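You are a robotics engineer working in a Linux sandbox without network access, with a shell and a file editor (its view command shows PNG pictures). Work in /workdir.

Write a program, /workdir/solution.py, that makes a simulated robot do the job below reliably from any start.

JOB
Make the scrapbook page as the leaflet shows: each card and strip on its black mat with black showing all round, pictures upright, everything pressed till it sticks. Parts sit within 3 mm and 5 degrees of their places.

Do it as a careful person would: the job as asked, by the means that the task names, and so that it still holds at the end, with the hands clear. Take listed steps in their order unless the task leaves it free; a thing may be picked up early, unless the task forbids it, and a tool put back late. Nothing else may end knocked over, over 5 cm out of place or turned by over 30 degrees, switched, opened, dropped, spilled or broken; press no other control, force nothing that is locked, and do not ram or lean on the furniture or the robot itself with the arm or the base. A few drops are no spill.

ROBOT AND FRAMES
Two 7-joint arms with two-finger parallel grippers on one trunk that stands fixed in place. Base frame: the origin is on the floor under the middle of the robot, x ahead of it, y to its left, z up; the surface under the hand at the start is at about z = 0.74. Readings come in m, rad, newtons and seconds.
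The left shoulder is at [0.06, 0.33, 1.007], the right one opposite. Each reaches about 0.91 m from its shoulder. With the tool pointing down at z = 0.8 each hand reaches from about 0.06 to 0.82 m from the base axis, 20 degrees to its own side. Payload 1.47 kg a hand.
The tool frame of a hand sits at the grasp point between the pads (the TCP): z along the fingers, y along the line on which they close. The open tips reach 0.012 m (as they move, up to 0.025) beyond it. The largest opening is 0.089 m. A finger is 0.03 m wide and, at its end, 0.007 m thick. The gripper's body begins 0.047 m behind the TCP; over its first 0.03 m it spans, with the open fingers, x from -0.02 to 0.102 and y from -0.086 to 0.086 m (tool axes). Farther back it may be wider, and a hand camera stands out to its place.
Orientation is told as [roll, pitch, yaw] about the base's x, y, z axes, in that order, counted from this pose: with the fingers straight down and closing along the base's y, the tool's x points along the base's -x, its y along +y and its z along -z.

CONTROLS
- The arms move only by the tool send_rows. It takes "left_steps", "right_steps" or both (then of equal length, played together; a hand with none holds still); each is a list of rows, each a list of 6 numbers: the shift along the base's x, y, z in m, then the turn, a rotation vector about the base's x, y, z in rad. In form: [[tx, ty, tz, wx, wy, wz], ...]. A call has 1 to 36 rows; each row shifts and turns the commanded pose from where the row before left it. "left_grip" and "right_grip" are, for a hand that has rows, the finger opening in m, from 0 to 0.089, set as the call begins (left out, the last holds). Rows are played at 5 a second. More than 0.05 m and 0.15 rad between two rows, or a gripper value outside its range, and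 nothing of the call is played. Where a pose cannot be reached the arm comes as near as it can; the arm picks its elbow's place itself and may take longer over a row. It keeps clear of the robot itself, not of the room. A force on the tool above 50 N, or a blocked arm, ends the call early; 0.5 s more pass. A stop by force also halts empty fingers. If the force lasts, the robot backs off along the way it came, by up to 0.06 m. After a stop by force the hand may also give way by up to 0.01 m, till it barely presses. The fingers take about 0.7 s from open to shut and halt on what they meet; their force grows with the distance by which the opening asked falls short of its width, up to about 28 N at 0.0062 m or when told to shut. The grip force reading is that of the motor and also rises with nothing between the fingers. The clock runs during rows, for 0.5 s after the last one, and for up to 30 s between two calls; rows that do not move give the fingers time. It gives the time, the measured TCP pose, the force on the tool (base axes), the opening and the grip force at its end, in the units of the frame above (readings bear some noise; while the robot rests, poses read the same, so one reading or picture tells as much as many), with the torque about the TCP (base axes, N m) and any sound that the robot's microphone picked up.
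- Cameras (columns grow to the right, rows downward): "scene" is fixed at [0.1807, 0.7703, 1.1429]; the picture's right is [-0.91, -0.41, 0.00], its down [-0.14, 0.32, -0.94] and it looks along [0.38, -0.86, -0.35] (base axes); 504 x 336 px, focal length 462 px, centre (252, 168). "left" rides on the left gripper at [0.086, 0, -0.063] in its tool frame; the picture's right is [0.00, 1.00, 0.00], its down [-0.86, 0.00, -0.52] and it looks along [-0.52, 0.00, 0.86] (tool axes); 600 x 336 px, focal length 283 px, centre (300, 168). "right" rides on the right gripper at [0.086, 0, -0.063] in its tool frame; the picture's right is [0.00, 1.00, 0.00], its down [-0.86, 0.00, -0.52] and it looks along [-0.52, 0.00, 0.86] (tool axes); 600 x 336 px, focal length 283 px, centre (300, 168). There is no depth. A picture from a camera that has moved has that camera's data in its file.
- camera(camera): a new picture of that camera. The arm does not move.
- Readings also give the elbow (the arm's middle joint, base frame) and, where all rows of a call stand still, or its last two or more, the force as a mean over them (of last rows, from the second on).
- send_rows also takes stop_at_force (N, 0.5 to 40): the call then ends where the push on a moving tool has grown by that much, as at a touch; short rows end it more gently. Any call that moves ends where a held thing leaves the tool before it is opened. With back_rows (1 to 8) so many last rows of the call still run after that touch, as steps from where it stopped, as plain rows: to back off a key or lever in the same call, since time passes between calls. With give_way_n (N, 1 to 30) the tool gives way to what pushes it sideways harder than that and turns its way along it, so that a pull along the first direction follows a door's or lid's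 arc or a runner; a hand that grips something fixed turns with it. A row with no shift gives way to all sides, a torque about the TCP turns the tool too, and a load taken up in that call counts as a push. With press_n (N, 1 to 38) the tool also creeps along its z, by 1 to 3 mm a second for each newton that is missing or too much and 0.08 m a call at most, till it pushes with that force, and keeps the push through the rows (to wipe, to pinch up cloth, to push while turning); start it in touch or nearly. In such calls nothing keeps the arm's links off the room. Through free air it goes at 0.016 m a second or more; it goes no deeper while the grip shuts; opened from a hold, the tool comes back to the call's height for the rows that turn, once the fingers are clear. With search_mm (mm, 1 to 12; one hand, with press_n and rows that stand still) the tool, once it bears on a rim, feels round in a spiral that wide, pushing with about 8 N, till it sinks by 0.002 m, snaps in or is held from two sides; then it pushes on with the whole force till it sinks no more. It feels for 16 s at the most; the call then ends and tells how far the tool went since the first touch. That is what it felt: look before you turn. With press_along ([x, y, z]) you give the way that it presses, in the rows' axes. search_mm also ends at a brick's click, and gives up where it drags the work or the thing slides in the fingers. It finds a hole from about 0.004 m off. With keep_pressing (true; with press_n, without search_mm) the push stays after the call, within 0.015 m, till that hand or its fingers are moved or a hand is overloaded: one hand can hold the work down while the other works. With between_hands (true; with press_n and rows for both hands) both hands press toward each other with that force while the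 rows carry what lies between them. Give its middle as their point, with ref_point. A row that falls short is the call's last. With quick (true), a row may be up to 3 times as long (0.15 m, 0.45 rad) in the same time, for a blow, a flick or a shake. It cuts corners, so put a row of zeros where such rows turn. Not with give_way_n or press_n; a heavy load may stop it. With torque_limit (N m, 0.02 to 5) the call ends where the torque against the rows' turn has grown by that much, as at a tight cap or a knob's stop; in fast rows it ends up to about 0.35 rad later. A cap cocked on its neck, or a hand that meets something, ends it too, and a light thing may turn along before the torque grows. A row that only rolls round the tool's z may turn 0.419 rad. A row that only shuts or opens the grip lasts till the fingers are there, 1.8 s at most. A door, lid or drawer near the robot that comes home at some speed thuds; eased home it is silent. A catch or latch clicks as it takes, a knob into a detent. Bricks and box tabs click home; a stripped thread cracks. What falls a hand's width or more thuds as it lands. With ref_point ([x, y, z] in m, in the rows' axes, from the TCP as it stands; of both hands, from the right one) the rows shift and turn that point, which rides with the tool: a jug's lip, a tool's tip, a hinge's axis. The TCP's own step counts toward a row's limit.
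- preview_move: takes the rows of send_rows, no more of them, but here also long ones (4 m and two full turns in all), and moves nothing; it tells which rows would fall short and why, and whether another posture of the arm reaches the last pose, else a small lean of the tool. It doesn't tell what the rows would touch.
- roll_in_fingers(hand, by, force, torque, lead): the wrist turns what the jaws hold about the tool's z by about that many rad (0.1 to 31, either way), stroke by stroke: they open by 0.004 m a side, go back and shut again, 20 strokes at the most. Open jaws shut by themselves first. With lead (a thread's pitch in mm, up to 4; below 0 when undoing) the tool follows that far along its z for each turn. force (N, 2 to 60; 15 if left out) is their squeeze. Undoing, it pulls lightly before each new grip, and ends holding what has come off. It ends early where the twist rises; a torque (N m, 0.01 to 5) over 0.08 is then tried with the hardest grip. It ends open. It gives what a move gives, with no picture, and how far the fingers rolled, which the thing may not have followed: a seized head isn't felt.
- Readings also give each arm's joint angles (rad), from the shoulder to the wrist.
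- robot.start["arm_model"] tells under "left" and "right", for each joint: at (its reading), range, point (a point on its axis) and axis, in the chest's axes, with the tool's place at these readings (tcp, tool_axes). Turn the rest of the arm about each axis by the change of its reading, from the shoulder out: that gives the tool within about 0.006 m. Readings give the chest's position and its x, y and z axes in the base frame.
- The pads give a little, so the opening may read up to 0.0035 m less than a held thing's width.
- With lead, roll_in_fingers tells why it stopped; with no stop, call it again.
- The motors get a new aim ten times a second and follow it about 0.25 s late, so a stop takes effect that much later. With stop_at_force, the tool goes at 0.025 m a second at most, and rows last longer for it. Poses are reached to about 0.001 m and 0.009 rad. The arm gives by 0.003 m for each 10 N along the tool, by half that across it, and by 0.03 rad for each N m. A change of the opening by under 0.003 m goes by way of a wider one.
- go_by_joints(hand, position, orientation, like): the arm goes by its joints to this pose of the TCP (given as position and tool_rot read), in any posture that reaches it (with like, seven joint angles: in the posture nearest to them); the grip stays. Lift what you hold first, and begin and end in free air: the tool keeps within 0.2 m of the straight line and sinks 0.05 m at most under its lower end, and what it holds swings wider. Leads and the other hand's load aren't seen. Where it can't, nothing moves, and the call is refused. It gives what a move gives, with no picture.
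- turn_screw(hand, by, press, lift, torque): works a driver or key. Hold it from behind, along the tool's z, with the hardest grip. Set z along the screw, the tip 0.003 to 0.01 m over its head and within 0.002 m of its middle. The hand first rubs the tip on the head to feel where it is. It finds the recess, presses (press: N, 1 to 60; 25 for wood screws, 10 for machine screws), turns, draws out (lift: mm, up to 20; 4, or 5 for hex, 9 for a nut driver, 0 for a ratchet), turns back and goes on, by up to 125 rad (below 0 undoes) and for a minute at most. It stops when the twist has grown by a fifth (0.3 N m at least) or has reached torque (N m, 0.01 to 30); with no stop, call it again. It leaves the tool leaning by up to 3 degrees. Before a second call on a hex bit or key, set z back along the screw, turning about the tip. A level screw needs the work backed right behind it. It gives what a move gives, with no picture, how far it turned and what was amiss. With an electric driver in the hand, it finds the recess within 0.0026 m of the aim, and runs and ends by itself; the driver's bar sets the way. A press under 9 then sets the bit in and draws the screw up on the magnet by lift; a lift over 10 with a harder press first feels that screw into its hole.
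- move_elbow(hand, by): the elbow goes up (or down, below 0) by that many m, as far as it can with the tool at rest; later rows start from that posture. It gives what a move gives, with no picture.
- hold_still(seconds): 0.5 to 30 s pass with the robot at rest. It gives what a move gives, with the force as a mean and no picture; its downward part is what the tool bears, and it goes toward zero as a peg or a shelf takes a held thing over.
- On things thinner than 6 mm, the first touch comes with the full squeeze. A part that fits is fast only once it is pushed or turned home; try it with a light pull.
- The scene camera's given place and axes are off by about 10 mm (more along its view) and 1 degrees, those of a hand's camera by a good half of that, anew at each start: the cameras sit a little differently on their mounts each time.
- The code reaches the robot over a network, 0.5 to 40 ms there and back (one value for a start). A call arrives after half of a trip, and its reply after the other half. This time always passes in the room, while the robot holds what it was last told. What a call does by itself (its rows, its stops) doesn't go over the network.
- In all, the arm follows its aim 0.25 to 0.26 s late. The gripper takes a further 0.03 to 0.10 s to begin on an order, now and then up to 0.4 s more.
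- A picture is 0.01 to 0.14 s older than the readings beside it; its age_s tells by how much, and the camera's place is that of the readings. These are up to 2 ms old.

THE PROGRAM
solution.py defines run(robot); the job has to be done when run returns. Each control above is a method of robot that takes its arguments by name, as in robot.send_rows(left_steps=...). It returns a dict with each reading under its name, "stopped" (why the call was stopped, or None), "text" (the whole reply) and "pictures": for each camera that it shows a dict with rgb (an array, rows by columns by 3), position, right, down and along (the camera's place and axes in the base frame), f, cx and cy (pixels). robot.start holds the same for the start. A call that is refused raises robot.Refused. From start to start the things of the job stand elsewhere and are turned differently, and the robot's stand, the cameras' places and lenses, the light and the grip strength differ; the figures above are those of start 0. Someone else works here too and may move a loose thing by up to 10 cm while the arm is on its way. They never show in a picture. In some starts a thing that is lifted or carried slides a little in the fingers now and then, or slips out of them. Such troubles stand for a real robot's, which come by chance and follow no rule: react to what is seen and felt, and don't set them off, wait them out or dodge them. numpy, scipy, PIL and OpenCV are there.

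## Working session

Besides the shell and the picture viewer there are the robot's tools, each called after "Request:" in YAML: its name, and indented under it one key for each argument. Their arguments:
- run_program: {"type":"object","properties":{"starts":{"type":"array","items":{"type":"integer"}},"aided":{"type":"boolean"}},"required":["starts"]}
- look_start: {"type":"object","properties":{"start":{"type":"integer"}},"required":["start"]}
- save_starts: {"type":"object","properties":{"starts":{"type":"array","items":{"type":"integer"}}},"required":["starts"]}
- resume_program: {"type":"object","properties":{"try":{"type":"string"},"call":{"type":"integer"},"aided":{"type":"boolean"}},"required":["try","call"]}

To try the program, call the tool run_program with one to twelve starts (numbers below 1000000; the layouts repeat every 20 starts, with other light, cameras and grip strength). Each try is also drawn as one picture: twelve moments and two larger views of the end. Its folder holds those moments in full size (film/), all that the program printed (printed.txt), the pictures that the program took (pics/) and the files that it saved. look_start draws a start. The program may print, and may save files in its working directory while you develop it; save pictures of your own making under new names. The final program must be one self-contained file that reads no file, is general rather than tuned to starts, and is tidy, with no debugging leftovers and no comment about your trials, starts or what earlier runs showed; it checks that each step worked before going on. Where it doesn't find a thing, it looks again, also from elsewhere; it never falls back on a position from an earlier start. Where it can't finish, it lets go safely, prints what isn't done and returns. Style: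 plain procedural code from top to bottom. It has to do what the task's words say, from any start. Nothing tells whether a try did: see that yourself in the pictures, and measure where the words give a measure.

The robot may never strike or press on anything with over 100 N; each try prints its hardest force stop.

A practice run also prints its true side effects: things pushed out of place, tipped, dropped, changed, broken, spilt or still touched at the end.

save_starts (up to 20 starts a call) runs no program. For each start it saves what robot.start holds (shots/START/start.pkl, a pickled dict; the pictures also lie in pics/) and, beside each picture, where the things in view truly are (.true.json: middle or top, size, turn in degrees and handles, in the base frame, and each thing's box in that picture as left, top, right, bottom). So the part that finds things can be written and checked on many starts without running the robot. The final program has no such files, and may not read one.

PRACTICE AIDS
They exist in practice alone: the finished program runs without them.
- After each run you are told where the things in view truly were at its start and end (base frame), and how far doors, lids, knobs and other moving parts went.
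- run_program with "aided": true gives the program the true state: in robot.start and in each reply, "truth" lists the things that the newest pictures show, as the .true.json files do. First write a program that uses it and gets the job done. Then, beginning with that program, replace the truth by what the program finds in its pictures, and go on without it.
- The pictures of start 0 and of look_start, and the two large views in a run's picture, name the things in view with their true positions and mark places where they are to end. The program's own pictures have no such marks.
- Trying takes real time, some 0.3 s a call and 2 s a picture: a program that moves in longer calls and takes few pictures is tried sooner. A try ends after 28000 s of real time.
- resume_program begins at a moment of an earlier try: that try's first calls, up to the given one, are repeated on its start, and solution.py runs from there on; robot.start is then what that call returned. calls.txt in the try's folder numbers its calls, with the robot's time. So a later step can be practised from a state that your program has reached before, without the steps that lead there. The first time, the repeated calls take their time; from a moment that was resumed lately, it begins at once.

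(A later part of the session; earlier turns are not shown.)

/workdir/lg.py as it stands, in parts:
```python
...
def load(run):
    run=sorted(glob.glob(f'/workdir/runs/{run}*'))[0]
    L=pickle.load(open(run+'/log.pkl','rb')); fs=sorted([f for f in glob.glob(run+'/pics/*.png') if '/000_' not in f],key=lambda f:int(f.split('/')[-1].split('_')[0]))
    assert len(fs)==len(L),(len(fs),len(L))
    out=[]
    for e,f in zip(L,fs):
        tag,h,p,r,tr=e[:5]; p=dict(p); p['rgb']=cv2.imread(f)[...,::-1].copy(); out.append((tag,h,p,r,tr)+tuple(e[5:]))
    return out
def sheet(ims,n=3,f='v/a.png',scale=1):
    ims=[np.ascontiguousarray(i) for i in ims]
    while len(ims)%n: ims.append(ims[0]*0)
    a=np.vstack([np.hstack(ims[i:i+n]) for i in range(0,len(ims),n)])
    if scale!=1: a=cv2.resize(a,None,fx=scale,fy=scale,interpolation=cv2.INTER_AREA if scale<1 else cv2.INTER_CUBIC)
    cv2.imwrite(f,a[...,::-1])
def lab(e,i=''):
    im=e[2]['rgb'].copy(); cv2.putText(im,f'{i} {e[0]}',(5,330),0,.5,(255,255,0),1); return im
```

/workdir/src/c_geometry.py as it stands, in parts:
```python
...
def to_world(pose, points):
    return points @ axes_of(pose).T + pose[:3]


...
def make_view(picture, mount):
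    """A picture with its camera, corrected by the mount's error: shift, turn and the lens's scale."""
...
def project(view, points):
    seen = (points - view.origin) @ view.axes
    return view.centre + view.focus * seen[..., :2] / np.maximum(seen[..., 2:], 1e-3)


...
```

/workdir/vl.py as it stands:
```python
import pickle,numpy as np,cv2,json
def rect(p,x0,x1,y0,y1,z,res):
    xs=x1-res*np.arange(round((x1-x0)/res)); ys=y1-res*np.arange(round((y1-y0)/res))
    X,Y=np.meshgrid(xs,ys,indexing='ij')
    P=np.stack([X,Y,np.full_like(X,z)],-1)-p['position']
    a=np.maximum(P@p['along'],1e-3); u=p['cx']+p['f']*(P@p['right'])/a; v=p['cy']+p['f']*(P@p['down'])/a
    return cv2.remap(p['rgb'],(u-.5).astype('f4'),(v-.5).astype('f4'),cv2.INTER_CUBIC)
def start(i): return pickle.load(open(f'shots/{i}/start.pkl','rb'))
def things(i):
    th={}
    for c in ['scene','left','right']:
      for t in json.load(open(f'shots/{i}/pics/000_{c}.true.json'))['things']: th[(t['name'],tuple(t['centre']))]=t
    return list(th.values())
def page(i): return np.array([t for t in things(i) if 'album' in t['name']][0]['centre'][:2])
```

```bash
cd /workdir; cat src/d_page.py; cat lg.py; cat t1.py; cat t2.py
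```

```text
# ---------------------------------------------------------------- seeing the page

MOSAIC_STEP = 0.0005
MOSAIC = grid(0.165, 0.165, MOSAIC_STEP)


def spot_page(views, z):
    """The page's rough pose: a teal square amid the pink board.  None if the views do not show it."""
    step = 0.006
    origin = level(0.5, 0, z)
    points = to_world(origin, grid(0.7, 0.85, step))
    evidence = 0
    for view in views:
        teal, clear = sample(view, cv2.blur(colour_map(view, 'teal'), (5, 5)), points)
        evidence = evidence + clear[..., None] * np.dstack([teal > 0.1, teal < -0.4]).astype(np.float32)
    evidence = np.minimum(evidence, 1)
    patch = grid(0.35, 0.45, step)
    best, pose = 0.2 * (PAGE_SIZE / step) ** 2, None
    for yaw in np.radians(np.arange(-30, 31, 2)):
        uv = np.abs(to_world(level(0, 0, 0, -yaw), patch)[..., :2])
        page, board = (uv < PAGE_SIZE / 2).all(-1), (uv < np.array(BOARD_SIZE) / 2).all(-1)
        template = np.dstack([np.where(page, 1, -1), np.where(board & ~page, 1, -1)]).astype(np.float32)
        scores = cv2.matchTemplate(evidence, template, cv2.TM_CCORR)
        if scores.max() > best:
            corner = np.unravel_index(scores.argmax(), scores.shape)
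            best, pose = scores.max(), level(*points[corner[0] + len(patch) // 2, corner[1] + patch.shape[1] // 2], yaw)
    return pose


def page_marks(view, page, reach):
    """Marks on the page's border and, once the page is nearly in register, on its white guide boxes."""
    marks = [find_edges(view, 'teal', page, pieces(box(PAGE_SIZE, PAGE_SIZE), 0.02), reach)[0]]
    if reach <= 0.005:
        for u, v, width, length in GUIDES:
            marks.append(find_edges(view, 'light', page, pieces(box(width, length) + [u, v], 0.02), reach, True)[0])
    return np.concatenate(marks)


def register_page(view, page, spread):
    """Bring a rough page pose into register with one view."""
    rough = page
    for reach in (0.018, 0.01, 0.005, 0.003):
        marks = page_marks(view, page, reach)
        page = robust_fit(lambda pose: misfit(view, pose, marks), page, rough, spread, reach * 300)
    return page


def calibrate(pictures, page):
    """Find a hand camera's mounting error and the page's pose from several pictures; the page's height is known."""
    spread = np.array([0.01] * 3 + [0.015] * 3 + [0.002] + [0.03, 0.03, 1e-5, 0.002, 0.002, 0.05])
    expected = guess = np.r_[np.zeros(7), page]
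    views = [make_view(picture, guess[:7]) for picture in pictures]
    rough = [spot_page([view], page[2]) for view in views]
    poses = [register_page(view, page if pose is None else pose, np.array([0.02] * 3 + [0.02] * 3))
             for view, pose in zip(views, rough)]
    for scale in (2.0, 0.5, 0.3):
        marks = [page_marks(view, pose, 0.003) for view, pose in zip(views, poses)]

        def residuals(numbers):
            return np.concatenate([misfit(make_view(picture, numbers[:7]), numbers[7:], found)
                                   for picture, found in zip(pictures, marks)])
        guess = robust_fit(residuals, guess, expected, spread, scale)
        views, poses = [make_view(picture, guess[:7]) for picture in pictures], [guess[7:]] * len(pictures)
    good = (np.abs(residuals(guess)) < 1).sum() > 50 * len(pictures)
    return guess[:7], guess[7:], good


def dots_of(view, page):
    """The page's dot pattern as this view shows it, laid out on the mosaic; not a number where it is hidden."""
    logs, clear = sample(view, np.log(view.rgb.astype(np.float32) + 20), to_world(page, MOSAIC))
    dots = cv2.GaussianBlur(logs, (0, 0), 1.2) - cv2.GaussianBlur(logs, (0, 0), 8)
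    dots[~clear | (np.abs(MOSAIC).max(-1) > PAGE_SIZE / 2 + 0.008)] = np.nan
    return dots


def learn_mosaic(views, page):
    """The bare page's dot pattern, put together from several views."""
    layers = np.array([dots_of(view, register_page(view, page, np.array([0.001] * 3 + [0.003] * 3))) for view in views])
    return np.nansum(layers, 0) / np.maximum((~np.isnan(layers)).sum(0), 1).astype(np.float32)


def track_page(view, page, mosaic):
    """The page's exact pose in a close view, from tiles of its dot pattern.  None if too few tiles agree."""
    dots = dots_of(view, page)
    hidden, dots = np.isnan(dots[..., 0]), np.nan_to_num(dots)
    half, slack = 24, 11
    places = range(half + slack, len(mosaic) - half - slack, 20)
    marks = []
    for row in places:
        for column in places:
            tile = np.s_[row - half:row + half + 1, column - half:column + half + 1]
            if hidden[tile].any():
                continue
            window = mosaic[row - half - slack:row + half + slack + 1, column - half - slack:column + half + slack + 1]
            scores = cv2.matchTemplate(window, dots[tile], cv2.TM_CCOEFF_NORMED)
            a, b = np.unravel_index(scores.argmax(), scores.shape)
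            if scores[a, b] > 0.75 and 0 < min(a, b) and max(a, b) < 2 * slack:
                shift = [a - slack + peak_offset(*scores[a - 1:a + 2, b]), b - slack + peak_offset(*scores[a, b - 1:b + 2]), 0]
                point, pixel = MOSAIC[row, column] + MOSAIC_STEP * np.array(shift), project(view, to_world(page, MOSAIC[row, column]))
                marks += [np.r_[point, pixel, 1, 0], np.r_[point, pixel, 0, 1]]
    if len(marks) < 20:
        return None
    marks = np.array(marks)
    for scale in (3.0, 0.5):
        page = robust_fit(lambda pose: misfit(view, pose, marks), page, page, np.array([0.003, 0.003, 0.001, 0.002, 0.002, 0.01]), scale)
    return page if (np.abs(misfit(view, page, marks)) < 1).mean() > 0.6 else None
import pickle,glob,cv2,numpy as np
def load(run):
    run=sorted(glob.glob(f'/workdir/runs/{run}*'))[0]
    L=pickle.load(open(run+'/log.pkl','rb')); fs=sorted([f for f in glob.glob(run+'/pics/*.png') if '/000_' not in f],key=lambda f:int(f.split('/')[-1].split('_')[0]))
    assert len(fs)==len(L),(len(fs),len(L))
    out=[]
    for e,f in zip(L,fs):
        tag,h,p,r,tr=e[:5]; p=dict(p); p['rgb']=cv2.imread(f)[...,::-1].copy(); out.append((tag,h,p,r,tr)+tuple(e[5:]))
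    return out
def sheet(ims,n=3,f='v/a.png',scale=1):
    ims=[np.ascontiguousarray(i) for i in ims]
    while len(ims)%n: ims.append(ims[0]*0)
    a=np.vstack([np.hstack(ims[i:i+n]) for i in range(0,len(ims),n)])
    if scale!=1: a=cv2.resize(a,None,fx=scale,fy=scale,interpolation=cv2.INTER_AREA if scale<1 else cv2.INTER_CUBIC)
    cv2.imwrite(f,a[...,::-1])
def lab(e,i=''):
    im=e[2]['rgb'].copy(); cv2.putText(im,f'{i} {e[0]}',(5,330),0,.5,(255,255,0),1); return im
import time,sys
from lg import *
for f in ('a_head','c_geometry','d_page'): exec(open(f'src/{f}.py').read())
import vl
np.set_printoptions(precision=1,suppress=True,linewidth=170)
if sys.argv[1]=='spot':
  for i in range(20):
    s=vl.start(i); t=time.time(); p=spot_page([make_view(s['pictures'][h],np.zeros(7)) for h in ('left','right')],.748)
    print(i,None if p is None else ((p[:2]-vl.page(i))*1000,round(np.degrees(p[5]))),'%.1f'%(time.time()-t),end=' | ')
else:
  CAL={}
  for run in ['016']+['017_start%d'%i for i in (0,1,3,7,8,15)]:
    L=load(run); P=[t for t in L[0][4] if 'album' in t['name']][0]['centre']
    for h in ('left','right'):
        ps=[e[2] for e in L if e[0]=='cal' and e[1]==h]; t=time.time()
        m,pg,good=calibrate(ps,level(P[0]+.01,P[1]-.01,.748)); CAL[run,h]=(m,pg)
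        r=[misfit(make_view(p,m),pg,page_marks(make_view(p,m),pg,.003)) for p in ps]
        print(run,h,good,m*1000,(pg-level(*P[:2],.748))*1000,[(len(x),round(float(np.median(abs(x))),2)) for x in r],'%.1f'%(time.time()-t))
  pickle.dump(CAL,open('cal.pkl','wb'))
from lg import *
for f in ('a_head','c_geometry','d_page'): exec(open(f'src/{f}.py').read())
CAL=pickle.load(open('cal.pkl','rb'))
ims=[]
for run in ('017_start1','017_start15'):
  L=load(run); T=[e[0] for e in L]
  for name,uv,z in (('aeroplane',(-.12,.345),.759),('star',(-.12,.205),.759),('compass',(-.12,.275),.758)):
    e=L[T.index('look '+name)]; m,pg=CAL[run,e[1]]; v=make_view(e[2],m)
    G=grid(.028,.028,.0001)[::-1,::-1]
    px=project(v,G+[pg[0]+uv[0],pg[1]+uv[1],z]).astype('f4'); im=cv2.remap(v.rgb,px,None,cv2.INTER_CUBIC)
    im=np.clip(im*1.5,0,255).astype('u1')
    for k in range(30,561,50): im[k,::4]=255; im[::4,k]=255
    ims.append(im)
sheet(ims)
```

```bash
cd /workdir; cat aided.py
```

```text
import pickle, sys
from types import SimpleNamespace
import numpy as np
from scipy.optimize import least_squares
from scipy.spatial.transform import Rotation
H=np.pi/2
SIDE={'left':1,'right':-1}
FLIP=np.diag([-1.,1,-1])
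STILL=np.zeros(6)
REACH=0.70
RELAY=(-0.126,0.0)
def P_(name,w,l,place,lift=0.,thick=.004,sym=False,yaw0=0.): return SimpleNamespace(name=name,width=w,length=l,place=np.array(place),lift=lift,thick=thick,sym=sym,yaw0=yaw0,pose=None,done=False)
def kit(): return [P_('mat',.058,.083,(.01,v),sym=True) for v in (.094,0,-.094)]+[
 P_('broad',.042,.211,(-.07,0),sym=True,yaw0=H),P_('thin',.03,.211,(.086,0),sym=True,yaw0=H),
 P_('beach',.051,.076,(.01,.094),.004),P_('motto',.051,.076,(.01,0),.004),P_('hills',.051,.076,(.01,-.094),.004),
 P_('grey',.035,.204,(-.07,0),.004),P_('orange',.023,.204,(.086,0),.004),
 P_('aeroplane',.039,.042,(.127,-.1146),thick=.005),P_('compass',.036,.036,(-.124,.11)),P_('star',.036,.038,(-.122,-.11),thick=.005)]
S=SimpleNamespace()
LOG=[]
def wrap(a): return (a+np.pi)%(2*np.pi)-np.pi
def ext(w): return 0.0254-0.055+np.sqrt(0.055**2-(w/2-0.009)**2)
def turn(a): return np.array([[np.cos(a),-np.sin(a)],[np.sin(a),np.cos(a)]])
def pos(h): return np.array(S.r[h+'_position'])
def rot(h): return Rotation.from_euler('xyz',S.r[h+'_tool_rot'])
def yaw_of(h): return unwrap(h,S.r[h+'_tool_rot'][2])
def unwrap(h,yaw): return SIDE[h]*((SIDE[h]*yaw)%(2*np.pi))
def say(*a): print('%.0f'%S.r['t'],*a)
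def send(h,rows,grip=None,**kw):
    if grip is not None: kw[h+'_grip']=float(grip)
    S.r=S.robot.send_rows(**{h+'_steps':[[float(v) for v in r] for r in rows]},**kw)
    if S.r['stopped'] and 'as was asked' not in S.r['stopped']: say('   STOP',S.r['stopped'])
    ex=[l for l in S.r['text'].split('\n') if not l.startswith(('left_','right_','chest','t:','stopped')) and 'joints allow' not in l]
    if ex: say('   TEXT',ex)
    return S.r['stopped']
def glide(h,p,yaw,grip=None,step=.04,**kw):
    d=np.array(p)-pos(h); y0=yaw_of(h); dy=unwrap(h,yaw)-y0
    n=int(max(np.linalg.norm(d)/step,abs(dy)/.14))+1
    n=min(n,36)
    R=[rot(h)]+[Rotation.from_euler('z',y0+dy*(k+1)/n) for k in range(n)]
    return send(h,[np.r_[d/n,(b*a.inv()).as_rotvec()] for a,b in zip(R,R[1:])],grip,**kw)
def up(d): return np.array([0,0,d,0,0,0.])
def fk(h,q):
    m=S.robot.start['arm_model'][h]; p=np.array(m['tcp']); A=np.array(m['tool_axes']).T
    for i in range(6,-1,-1):
        R=Rotation.from_rotvec(np.array(m['axis'][i])*(q[i]-m['at'][i])).as_matrix(); o=np.array(m['point'][i]); p=o+R@(p-o); A=R@A
    return p+S.robot.start['chest position'],A
def bearing(h,p): return -SIDE[h]*np.arctan2(p[1]-.33*SIDE[h],p[0]-.06)
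def travel(h,p,yaw):
    A=Rotation.from_euler('z',yaw).as_matrix()@FLIP; b=bearing(h,p)
    def full(x): return np.array([x[0],x[1],0,x[2],x[3],x[4],x[5]])
    def f(x):
        a,B=fk(h,full(x)); return np.r_[a-p,.2*Rotation.from_matrix(B@A.T).as_rotvec()]
    q=full(least_squares(f,[b,.3,1.8,0,1.,(SIDE[h]*yaw+b)%(2*np.pi)-np.pi]).x)
    try: S.r=S.robot.go_by_joints(hand=h,position=[float(v) for v in p],orientation=[0.,0.,float(wrap(yaw))],like=q.tolist())
    except S.robot.Refused as e:
        say('   REFUSED',p,yaw,e); glide(h,p,yaw)
    if S.r['stopped']: say('   JSTOP',S.r['stopped'])
def see(h,tag):
    r=S.robot.camera(camera=h); p=dict(r['pictures'][h]); p.pop('rgb')
    LOG.append((tag,h,p,{k:v for k,v in S.r.items() if k not in('pictures','text','arm_model','truth')},r['truth'])); pickle.dump(LOG,open('log.pkl','wb'))
    for t in r['truth']:
        if 'album' in t['name']:
            new=np.array([*t['centre'][:2],.748,np.radians(t['yaw'])+H])
            if np.abs(new-S.page).max()>.0035: say('   PAGE MOVED',S.page,new)
            S.page=new
    return r['truth']
def tpose(part,truth,near):
    c=[t for t in truth if part.name+' ' in t['name']+' ' and not any(q.done and q.name==part.name and np.hypot(*(q.pose[:2]-t['centre'][:2]))<.01 for q in S.parts)]
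    if not c: return None
    t=min(c,key=lambda t:np.hypot(*(np.array(t['centre'][:2])-near[:2])))
    if t['tilt']: say('   tilt',t)
    return np.array([*t['centre'][:2],t['centre'][2]-part.thick/2,np.radians(t['yaw'])+H])
def on_page(uv,lift=0): return np.r_[S.page[:2]+turn(S.page[3])@uv,S.page[2]+lift,S.page[3]]
def can(h,p,yaw): return np.hypot(p[0]-.06,p[1]-.33*SIDE[h])<REACH and abs(SIDE[h]*unwrap(h,yaw)+bearing(h,p)-np.pi)<2.75 and abs(wrap(yaw))>.3
def hold_at(part,pose,side):
    yaw=pose[3]+side; off=.03 if part.length>.15 else 0
    return pose[:2]+turn(yaw)@[-off,0],yaw
def plan(part,goal):
    best=None
    for h in SIDE:
        for side in (H,-H):
            for flip in ((0,np.pi) if part.sym else (0,)):
                g=goal+[0,0,0,flip]; a,ya=hold_at(part,part.pose,side); b,yb=hold_at(part,g,side)
                if can(h,a,ya) and can(h,b,yb):
                    cost=abs(unwrap(h,ya)-unwrap(h,yb))*.1+max(np.hypot(q[0]-.06,q[1]-.33*SIDE[h]) for q in (a,b))+.02*abs(unwrap(h,yb))
                    if best is None or cost<best[0]: best=(cost,h,side,g)
    return best and best[1:]
def park(h):
    if S.active.get(h,True):
        if pos(h)[2]<.9: glide(h,[*pos(h)[:2],.9],yaw_of(h))
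        travel(h,[.42,S.page[1]+SIDE[h]*.41,1.03],SIDE[h]*H); S.active[h]=False
def use(h):
    park('left' if h=='right' else 'right'); S.active[h]=True
def over(h,xy,z,yaw):
    use(h)
    if pos(h)[2]<.85: glide(h,[*pos(h)[:2],.86],yaw_of(h))
    travel(h,[*xy,z],yaw)
def setz(h,xy,z,yaw):
    if glide(h,[*xy,z+.001],yaw,step=.005,stop_at_force=4): return False
    for i in range(5):
        e=z-pos(h)[2]
        if abs(e)<.0005: break
        send(h,[up(e*.8),STILL])
    return True
def pick(part,h,side):
    xy,yaw=hold_at(part,part.pose,side)
    over(h,xy,.87,yaw); send(h,[STILL]*2,part.width+.012)
    for tag,z in (('look',None),('hover',.8)):
        if z: glide(h,[*xy,z],yaw)
        p=tpose(part,see(h,tag+' '+part.name),part.pose)
        if p is None: say('   not seen'); return False
        moved=np.hypot(*(p-part.pose)[:2])>.004
        if moved: say('   MOVED',tag,part.name,part.pose.round(3),p.round(3))
        part.pose=p
        if moved: return False
        xy,yaw=hold_at(part,part.pose,side)
    ok=setz(h,xy,part.pose[2]+ext(part.width),yaw)
    if not ok: say('   blocked',pos(h)); glide(h,[*xy,.81],yaw); return False
    send(h,[STILL]*4,part.width-.008); w=S.r[h+'_width']; z=pos(h)[2]
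    send(h,[up(.003)]*2+[up(.012)]*2)
    p=tpose(part,see(h,'lifted '+part.name),part.pose)
    say('  grip',part.name,h,'w',w,S.r[h+'_width'],'z %.4f'%(z-ext(w)),'held',None if p is None else (p-[*pos(h),0]).round(3))
    return abs(S.r[h+'_width']-part.width)<.005
def put(part,h,side,goal):
    xy,yaw=hold_at(part,goal,side)
    glide(h,[*xy,pos(h)[2]],yaw)
    if abs(S.r[h+'_width']-part.width)>.005: say('   LOST',pos(h),S.r[h+'_width']); return False
    glide(h,[*xy,goal[2]+ext(part.width)+.006],yaw,step=.01,stop_at_force=3)
    p=tpose(part,see(h,'above '+part.name),pos(h))
    e=(goal-p); e[3]=wrap(e[3]); say('   above err',(e*[1e3,1e3,1e3,57.3]).round(1))
    if abs(S.r[h+'_width']-part.width)>.005: say('   LOST',pos(h),S.r[h+'_width']); return False
    want=pos(h)[:2]+turn(e[3])@(pos(h)[:2]-p[:2])-(pos(h)[:2]-p[:2])+e[:2]; wy=yaw_of(h)+e[3]; zt=goal[2]+ext(part.width); out=[]
    for k in range(6):
        glide(h,[*want,zt+.002],wy); st=send(h,[up(-.001)]*6,stop_at_force=2)
        err=np.hypot(*(pos(h)[:2]-want))+abs(yaw_of(h)-wy)*part.length/2; out.append('%.1f/%.1f%s'%(err*1e3,(pos(h)[2]-zt)*1e3,'' if st else '?'))
        if err<.0008+.0001*k or k==5: break
        send(h,[up(.003)])
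    say('   touch',*out); see(h,'down '+part.name)
    send(h,[STILL]*3,part.width+.01); send(h,[up(.005),up(.02),up(.02)])
    return True
def press(part,h,side):
    yaw=part.pose[3]+side
    for v in ((0,.07,-.07) if part.length>.15 else (0,)):
        xy=part.pose[:2]+turn(part.pose[3])@[0,v]
        if np.hypot(xy[0]-.06,xy[1]-.33*SIDE[h])>.715: say('   press out of reach'); continue
        zt=part.pose[2]+part.thick+.0245
        glide(h,[*xy,zt+.012],yaw,0.); send(h,[STILL]*2); glide(h,[*xy,zt+.003],yaw); send(h,[up(-.001)]*7,stop_at_force=2); p0=pos(h)
        send(h,[STILL]*12,press_n=15,give_way_n=1); f1=S.r[h+'_ft_force']; p1=pos(h)
        send(h,[STILL]*6,press_n=3,give_way_n=1); say('   press z %.1f'%((p0[2]-zt)*1e3),f1,((p1-p0)*1e3).round(1),S.r[h+'_ft_force'],((pos(h)-p0)*1e3).round(1),np.round(S.r[h+'_tool_rot'][:2],3))
        send(h,[up(.005),up(.01)])
    xy,yaw=hold_at(part,part.pose,side); glide(h,[*xy,.83],yaw,.06)
def report(part,h,tag):
    p=tpose(part,see(h,tag+' '+part.name),part.pose)
    if p is not None: part.pose=p
    e=part.pose-on_page(part.place,part.lift); e[3]=wrap(e[3]*(2 if part.sym else 1))/(2 if part.sym else 1)
    say('  ',tag,(e*[1e3,1e3,1e3,57.3]).round(1)); return np.hypot(*e[:2])<.0024 and abs(e[3])<.03
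def survey():
    seen=[]
    for h in ('left','right'):
        over(h,S.page[:2]+[-.03,SIDE[h]*.23],.95,SIDE[h]*H); send(h,[STILL]*3,.089); seen+=see(h,'survey')
    return seen
def run(robot):
    sys.stdout=open('out.txt','w',buffering=1)
    S.robot=robot; S.r=robot.start; S.active={}; S.parts=kit()
    t=[t for t in robot.start['truth'] if 'album' in t['name']][0]; S.page=np.array([*t['centre'][:2],.748,0])
    park('right'); seen=list(robot.start['truth'])
    for h in ('left','right'):
        s=SIDE[h]
        for u,v,z,yaw in ((0,-.04*s,.93,s*H),(.03,0,.91,s*np.pi),(-.01,.05*s,.90,3*s*H),(-.03,.03*s,.85,s*H)):
            over(h,S.page[:2]+[u,v],z,yaw); see(h,'cal')
        xy=S.page[:2]+[-.03,.03*s]; glide(h,[*xy,.78],s*H,0.); send(h,[up(-.001)]*14,stop_at_force=2); say('touch page',h,pos(h)); send(h,[up(.02)]*2,.089); see(h,'low')
        over(h,S.page[:2]+[-.01,s*.22],.93,s*H); seen=see(h,'survey')+seen
    for part in S.parts:
        say('==',part.name); part.pose=tpose(part,seen,on_page(np.array([.2,-.3])) if part.name!='mat' else on_page(np.array([part.place[1],-.33])))
        for attempt in range(7):
            if part.pose is None: break
            goal=on_page(part.place,part.lift); pl=plan(part,goal); relay=pl is None
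            if relay: say('   relay'); pl=plan(part,on_page(np.array(RELAY)))
            if pl is None: say('   no plan'); break
            h,side,goal=pl
            if not pick(part,h,side) or not put(part,h,side,goal):
                send(h,[STILL]*3,part.width+.01); glide(h,[*pos(h)[:2],.88],yaw_of(h)); p=tpose(part,see(h,'lost '+part.name),pos(h))
                if p is None: p=tpose(part,survey(),pos(h))
                say('   refound',p); part.pose=p; continue
            part.pose=goal
            if not report(part,h,'placed') or relay: continue
            press(part,h,side); part.done=report(part,h,'pressed')
            if part.done: break
    over('right',S.page[:2]+[-.02,.04],.93,-H); see('right','end')
    park('left'); park('right')
```

```bash
cd /workdir; cat > t3.py <<'E'
from lg import *
import sys
L=load(sys.argv[1]); idx=[int(a) for a in sys.argv[2:]]
if not idx: print([(i,e[0],e[1][0]) for i,e in enumerate(L)])
else: sheet([lab(L[i],i) for i in idx])
E
python3 t3.py 017_start1; python3 t3.py 017_start1 5 11 12 13 14 15 16 17 18; python3 -c "
from lg import *
L=load('017_start1'); print(L[12][4]); print(L[12][2].keys())"
```

```text
[(0, 'cal', 'l'), (1, 'cal', 'l'), (2, 'cal', 'l'), (3, 'cal', 'l'), (4, 'low', 'l'), (5, 'survey', 'l'), (6, 'cal', 'r'), (7, 'cal', 'r'), (8, 'cal', 'r'), (9, 'cal', 'r'), (10, 'low', 'r'), (11, 'survey', 'r'), (12, 'look mat', 'r'), (13, 'hover mat', 'r'), (14, 'lifted mat', 'r'), (15, 'above mat', 'r'), (16, 'down mat', 'r'), (17, 'placed mat', 'r'), (18, 'pressed mat', 'r'), (19, 'look mat', 'r'), (20, 'hover mat', 'r'), (21, 'lifted mat', 'r'), (22, 'above mat', 'r'), (23, 'down mat', 'r'), (24, 'placed mat', 'r'), (25, 'pressed mat', 'r'), (26, 'look mat', 'r'), (27, 'hover mat', 'r'), (28, 'lifted mat', 'r'),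 (29, 'above mat', 'r'), (30, 'down mat', 'r'), (31, 'placed mat', 'r'), (32, 'pressed mat', 'r'), (33, 'look broad', 'l'), (34, 'hover broad', 'l'), (35, 'lifted broad', 'l'), (36, 'above broad', 'l'), (37, 'down broad', 'l'), (38, 'placed broad', 'l'), (39, 'pressed broad', 'l'), (40, 'look thin', 'r'), (41, 'hover thin', 'r'), (42, 'lifted thin', 'r'), (43, 'above thin', 'r'), (44, 'down thin', 'r'), (45, 'placed thin', 'r'), (46, 'pressed thin', 'r'), (47, 'look beach', 'r'), (48, 'hover beach', 'r'), (49, 'lifted beach', 'r'), (50, 'above beach', 'r'), (51, 'down beach', 'r'), (52, 'placed beach', 'r'), (53, 'pressed beach', 'r'), (54, 'look motto', 'r'), (55, 'hover motto', 'r'), (56, 'lifted motto', 'r'), (57, 'above motto', 'r'), (58, 'down motto', 'r'), (59, 'placed motto', 'r'), (60, 'pressed motto', 'r'), (61, 'look hills', 'r'), (62, 'hover hills', 'r'), (63, 'lifted hills', 'r'), (64, 'above hills', 'r'), (65, 'down hills', 'r'), (66, 'placed hills', 'r'), (67, 'pressed hills', 'r'), (68, 'look grey', 'l'), (69, 'hover grey', 'l'), (70, 'lifted grey', 'l'), (71, 'above grey', 'l'), (72, 'down grey', 'l'), (73, 'placed grey', 'l'), (74, 'pressed grey', 'l'), (75, 'look orange', 'l'), (76, 'hover orange', 'l'), (77, 'lifted orange', 'l'), (78, 'above orange', 'l'), (79, 'down orange', 'l'), (80, 'placed orange', 'l'), (81, 'pressed orange', 'l'), (82, 'look aeroplane', 'r'), (83, 'hover aeroplane', 'r'), (84, 'lifted aeroplane', 'r'), (85, 'above aeroplane', 'r'), (86, 'down aeroplane', 'r'), (87, 'placed aeroplane', 'r'), (88, 'pressed aeroplane', 'r'), (89, 'look compass', 'l'), (90, 'hover compass', 'l'), (91, 'lifted compass', 'l'), (92, 'above compass', 'l'), (93, 'down compass', 'l'), (94, 'placed compass', 'l'), (95, 'pressed compass', 'l'), (96, 'look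 star', 'r'), (97, 'hover star', 'r'), (98, 'lifted star', 'r'), (99, 'above star', 'r'), (100, 'down star', 'r'), (101, 'placed star', 'r'), (102, 'pressed star', 'r'), (103, 'end', 'r')]
[{'name': 'thin black strip', 'centre': [0.42, 0.135, 0.756], 'size': [0.211, 0.03, 0.004], 'yaw': 0.0, 'tilt': 0, 'foot_top_z': [0.754, 0.758]}, {'name': 'orange pattern strip', 'centre': [0.42, 0.08, 0.756], 'size': [0.204, 0.023, 0.004], 'yaw': 0.0, 'tilt': 0, 'foot_top_z': [0.754, 0.758]}, {'name': 'small black mat', 'centre': [0.495, -0.442, 0.756], 'size': [0.083, 0.058, 0.004], 'yaw': -90.0, 'tilt': 0, 'foot_top_z': [0.754, 0.758]}, {'name': 'small beach print', 'centre': [0.495, -0.328, 0.756], 'size': [0.076, 0.051, 0.004], 'yaw': -90.0, 'tilt': 0, 'foot_top_z': [0.754, 0.758]}, {'name': 'small black mat', 'centre': [0.385, -0.442, 0.756], 'size': [0.083, 0.058, 0.004], 'yaw': -90.0, 'tilt': 0, 'foot_top_z': [0.754, 0.758]}, {'name': 'motto card', 'centre': [0.385, -0.328, 0.756], 'size': [0.076, 0.051, 0.004], 'yaw': -90.0, 'tilt': 0, 'foot_top_z': [0.754, 0.758]}, {'name': 'small black mat', 'centre': [0.275, -0.442, 0.756], 'size': [0.083, 0.058, 0.004], 'yaw': -90.0, 'tilt': 0, 'foot_top_z': [0.754, 0.758]}, {'name': 'small hills print', 'centre': [0.275, -0.328, 0.756], 'size': [0.076, 0.051, 0.004], 'yaw': -90.0, 'tilt': 0, 'foot_top_z': [0.754, 0.758]}, {'name': 'broad black strip', 'centre': [0.42, 0.264, 0.756], 'size': [0.211, 0.042, 0.004], 'yaw': 0.0, 'tilt': 0, 'foot_top_z': [0.754, 0.758]}, {'name': 'grey marbled band', 'centre': [0.42, 0.196, 0.756], 'size': [0.204, 0.035, 0.004], 'yaw': 0.0, 'tilt': 0, 'foot_top_z': [0.754, 0.758]}, {'name': 'gold chipboard star', 'centre': [0.262, 0.095, 0.757], 'size': [0.038, 0.036, 0.005], 'yaw': -90.0, 'tilt': 0, 'foot_top_z':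 [0.754, 0.759]}, {'name': 'brown chipboard compass', 'centre': [0.26, 0.165, 0.756], 'size': [0.036, 0.036, 0.004], 'yaw': -90.0, 'tilt': 0, 'foot_top_z': [0.754, 0.758]}, {'name': 'red chipboard aeroplane', 'centre': [0.26, 0.235, 0.757], 'size': [0.042, 0.039, 0.005], 'yaw': -90.0, 'tilt': 0, 'foot_top_z': [0.754, 0.759]}, {'name': 'scrapbook page leaflet', 'centre': [0.712, -0.187, 0.873], 'size': [0.42, 0.193, 0.265], 'yaw': -88.0, 'tilt': 0, 'foot_top_z': [0.74, 1.005]}, {'name': 'polka-dot album page', 'centre': [0.38, -0.11, 0.747], 'size': [0.305, 0.305, 0.002], 'yaw': -90.0, 'tilt': 0, 'foot_top_z': [0.746, 0.748]}, {'name': 'pink project board', 'centre': [0.38, -0.11, 0.747], 'size': [0.8, 0.33, 0.014], 'yaw': -90.0, 'tilt': 0, 'foot_top_z': [0.74, 0.754]}]
dict_keys(['position', 'right', 'down', 'along', 'f', 'cx', 'cy', 'age_s', 'rgb'])
```

View /workdir/v/a.png

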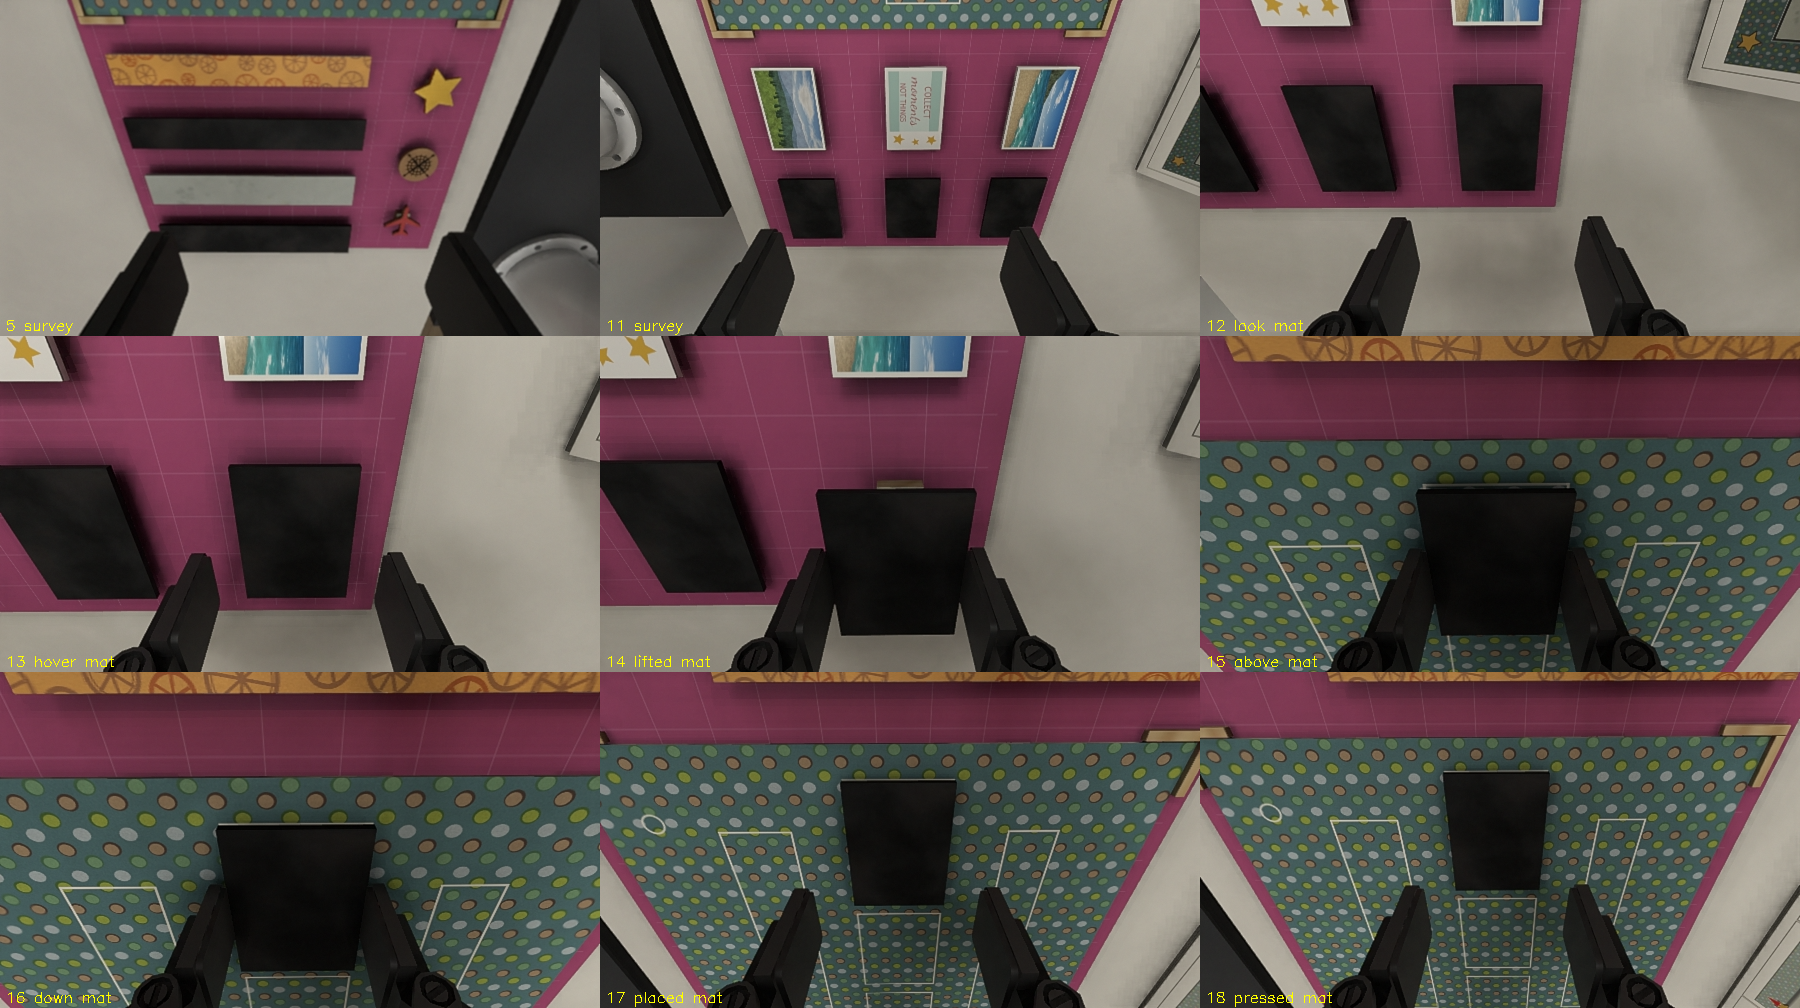

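```bash
cd /workdir; python3 t3.py 017_start1 33 34 36 38 50 52 71 73 78 85 92 99 95 102 103
```

```text
(no output)
```

View /workdir/v/a.png

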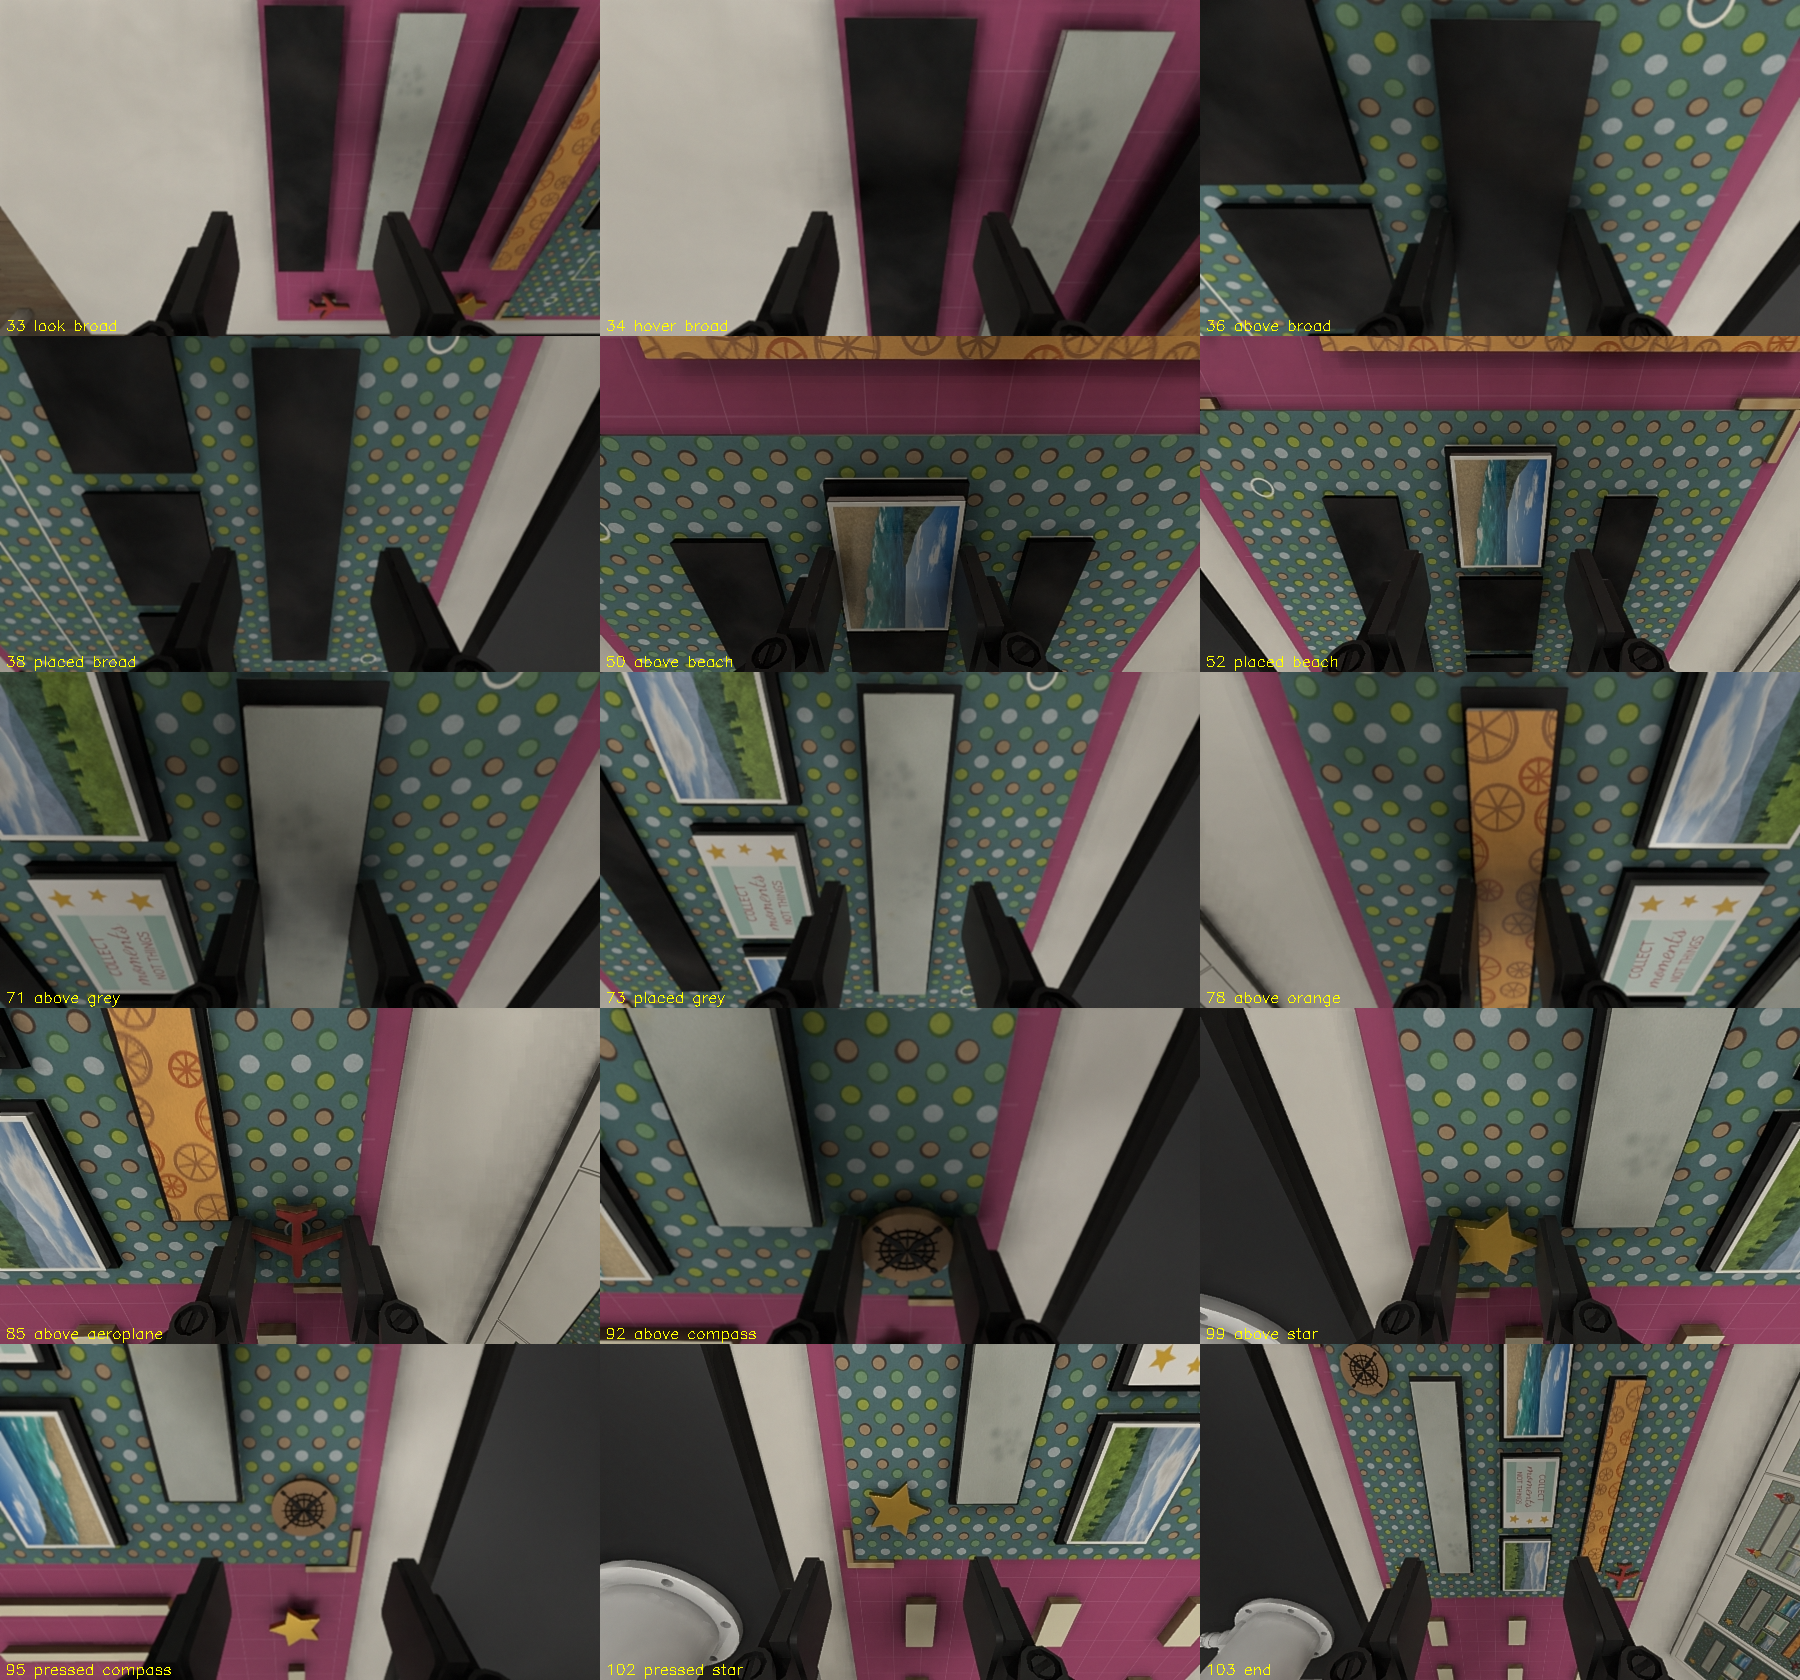

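```bash
cd /workdir; cat > t4.py <<'E'
from lg import *
for f in ('a_head','c_geometry','d_page'): exec(open(f'src/{f}.py').read())
CAL=pickle.load(open('cal.pkl','rb'))
def tip_depth(w): return -0.0296+np.sqrt(0.055**2-(w/2-0.009)**2)
FINGER=[(0.0, 0.008, 0.008),(0.012,0.016,0.010),(0.022,0.016,0.017),(0.032,0.016,0.022),(0.06,0.016,0.035)]
ims=[]
for run,ids in (('017_start1',(5,13,14,78,99,102)),('017_start3',(5,13,14))):
  L=load(run)
  for i in ids:
    e=L[i]; h=e[1]; m,pg=CAL[run,h]; v=make_view(e[2],m); r=e[3]; tool=np.r_[r[h+'_position'],r[h+'_tool_rot']]; w=r[h+'_width']
    im=np.clip(v.rgb*2.0,0,255).astype('u1')[150:,:300]; im=cv2.resize(im,None,fx=2,fy=2,interpolation=cv2.INTER_CUBIC)
    for s in (1,-1):
      for b,hx,t in FINGER:
        P=np.array([[sx*hx,s*(w/2+y),b-tip_depth(w)] for sx,y in ((1,0),(-1,0),(-1,t),(1,t))])
        px=(project(v,to_world(tool,P))+.5-[0,150])*2-.5
        cv2.polylines(im,[np.int32(px*16)],True,(255,255,0),1,cv2.LINE_AA,4)
    cv2.putText(im,'%.4f'%w,(5,20),0,.5,(255,0,0)); ims.append(im)
sheet(ims)
E
python3 t4.py
```

```text
(no output)
```

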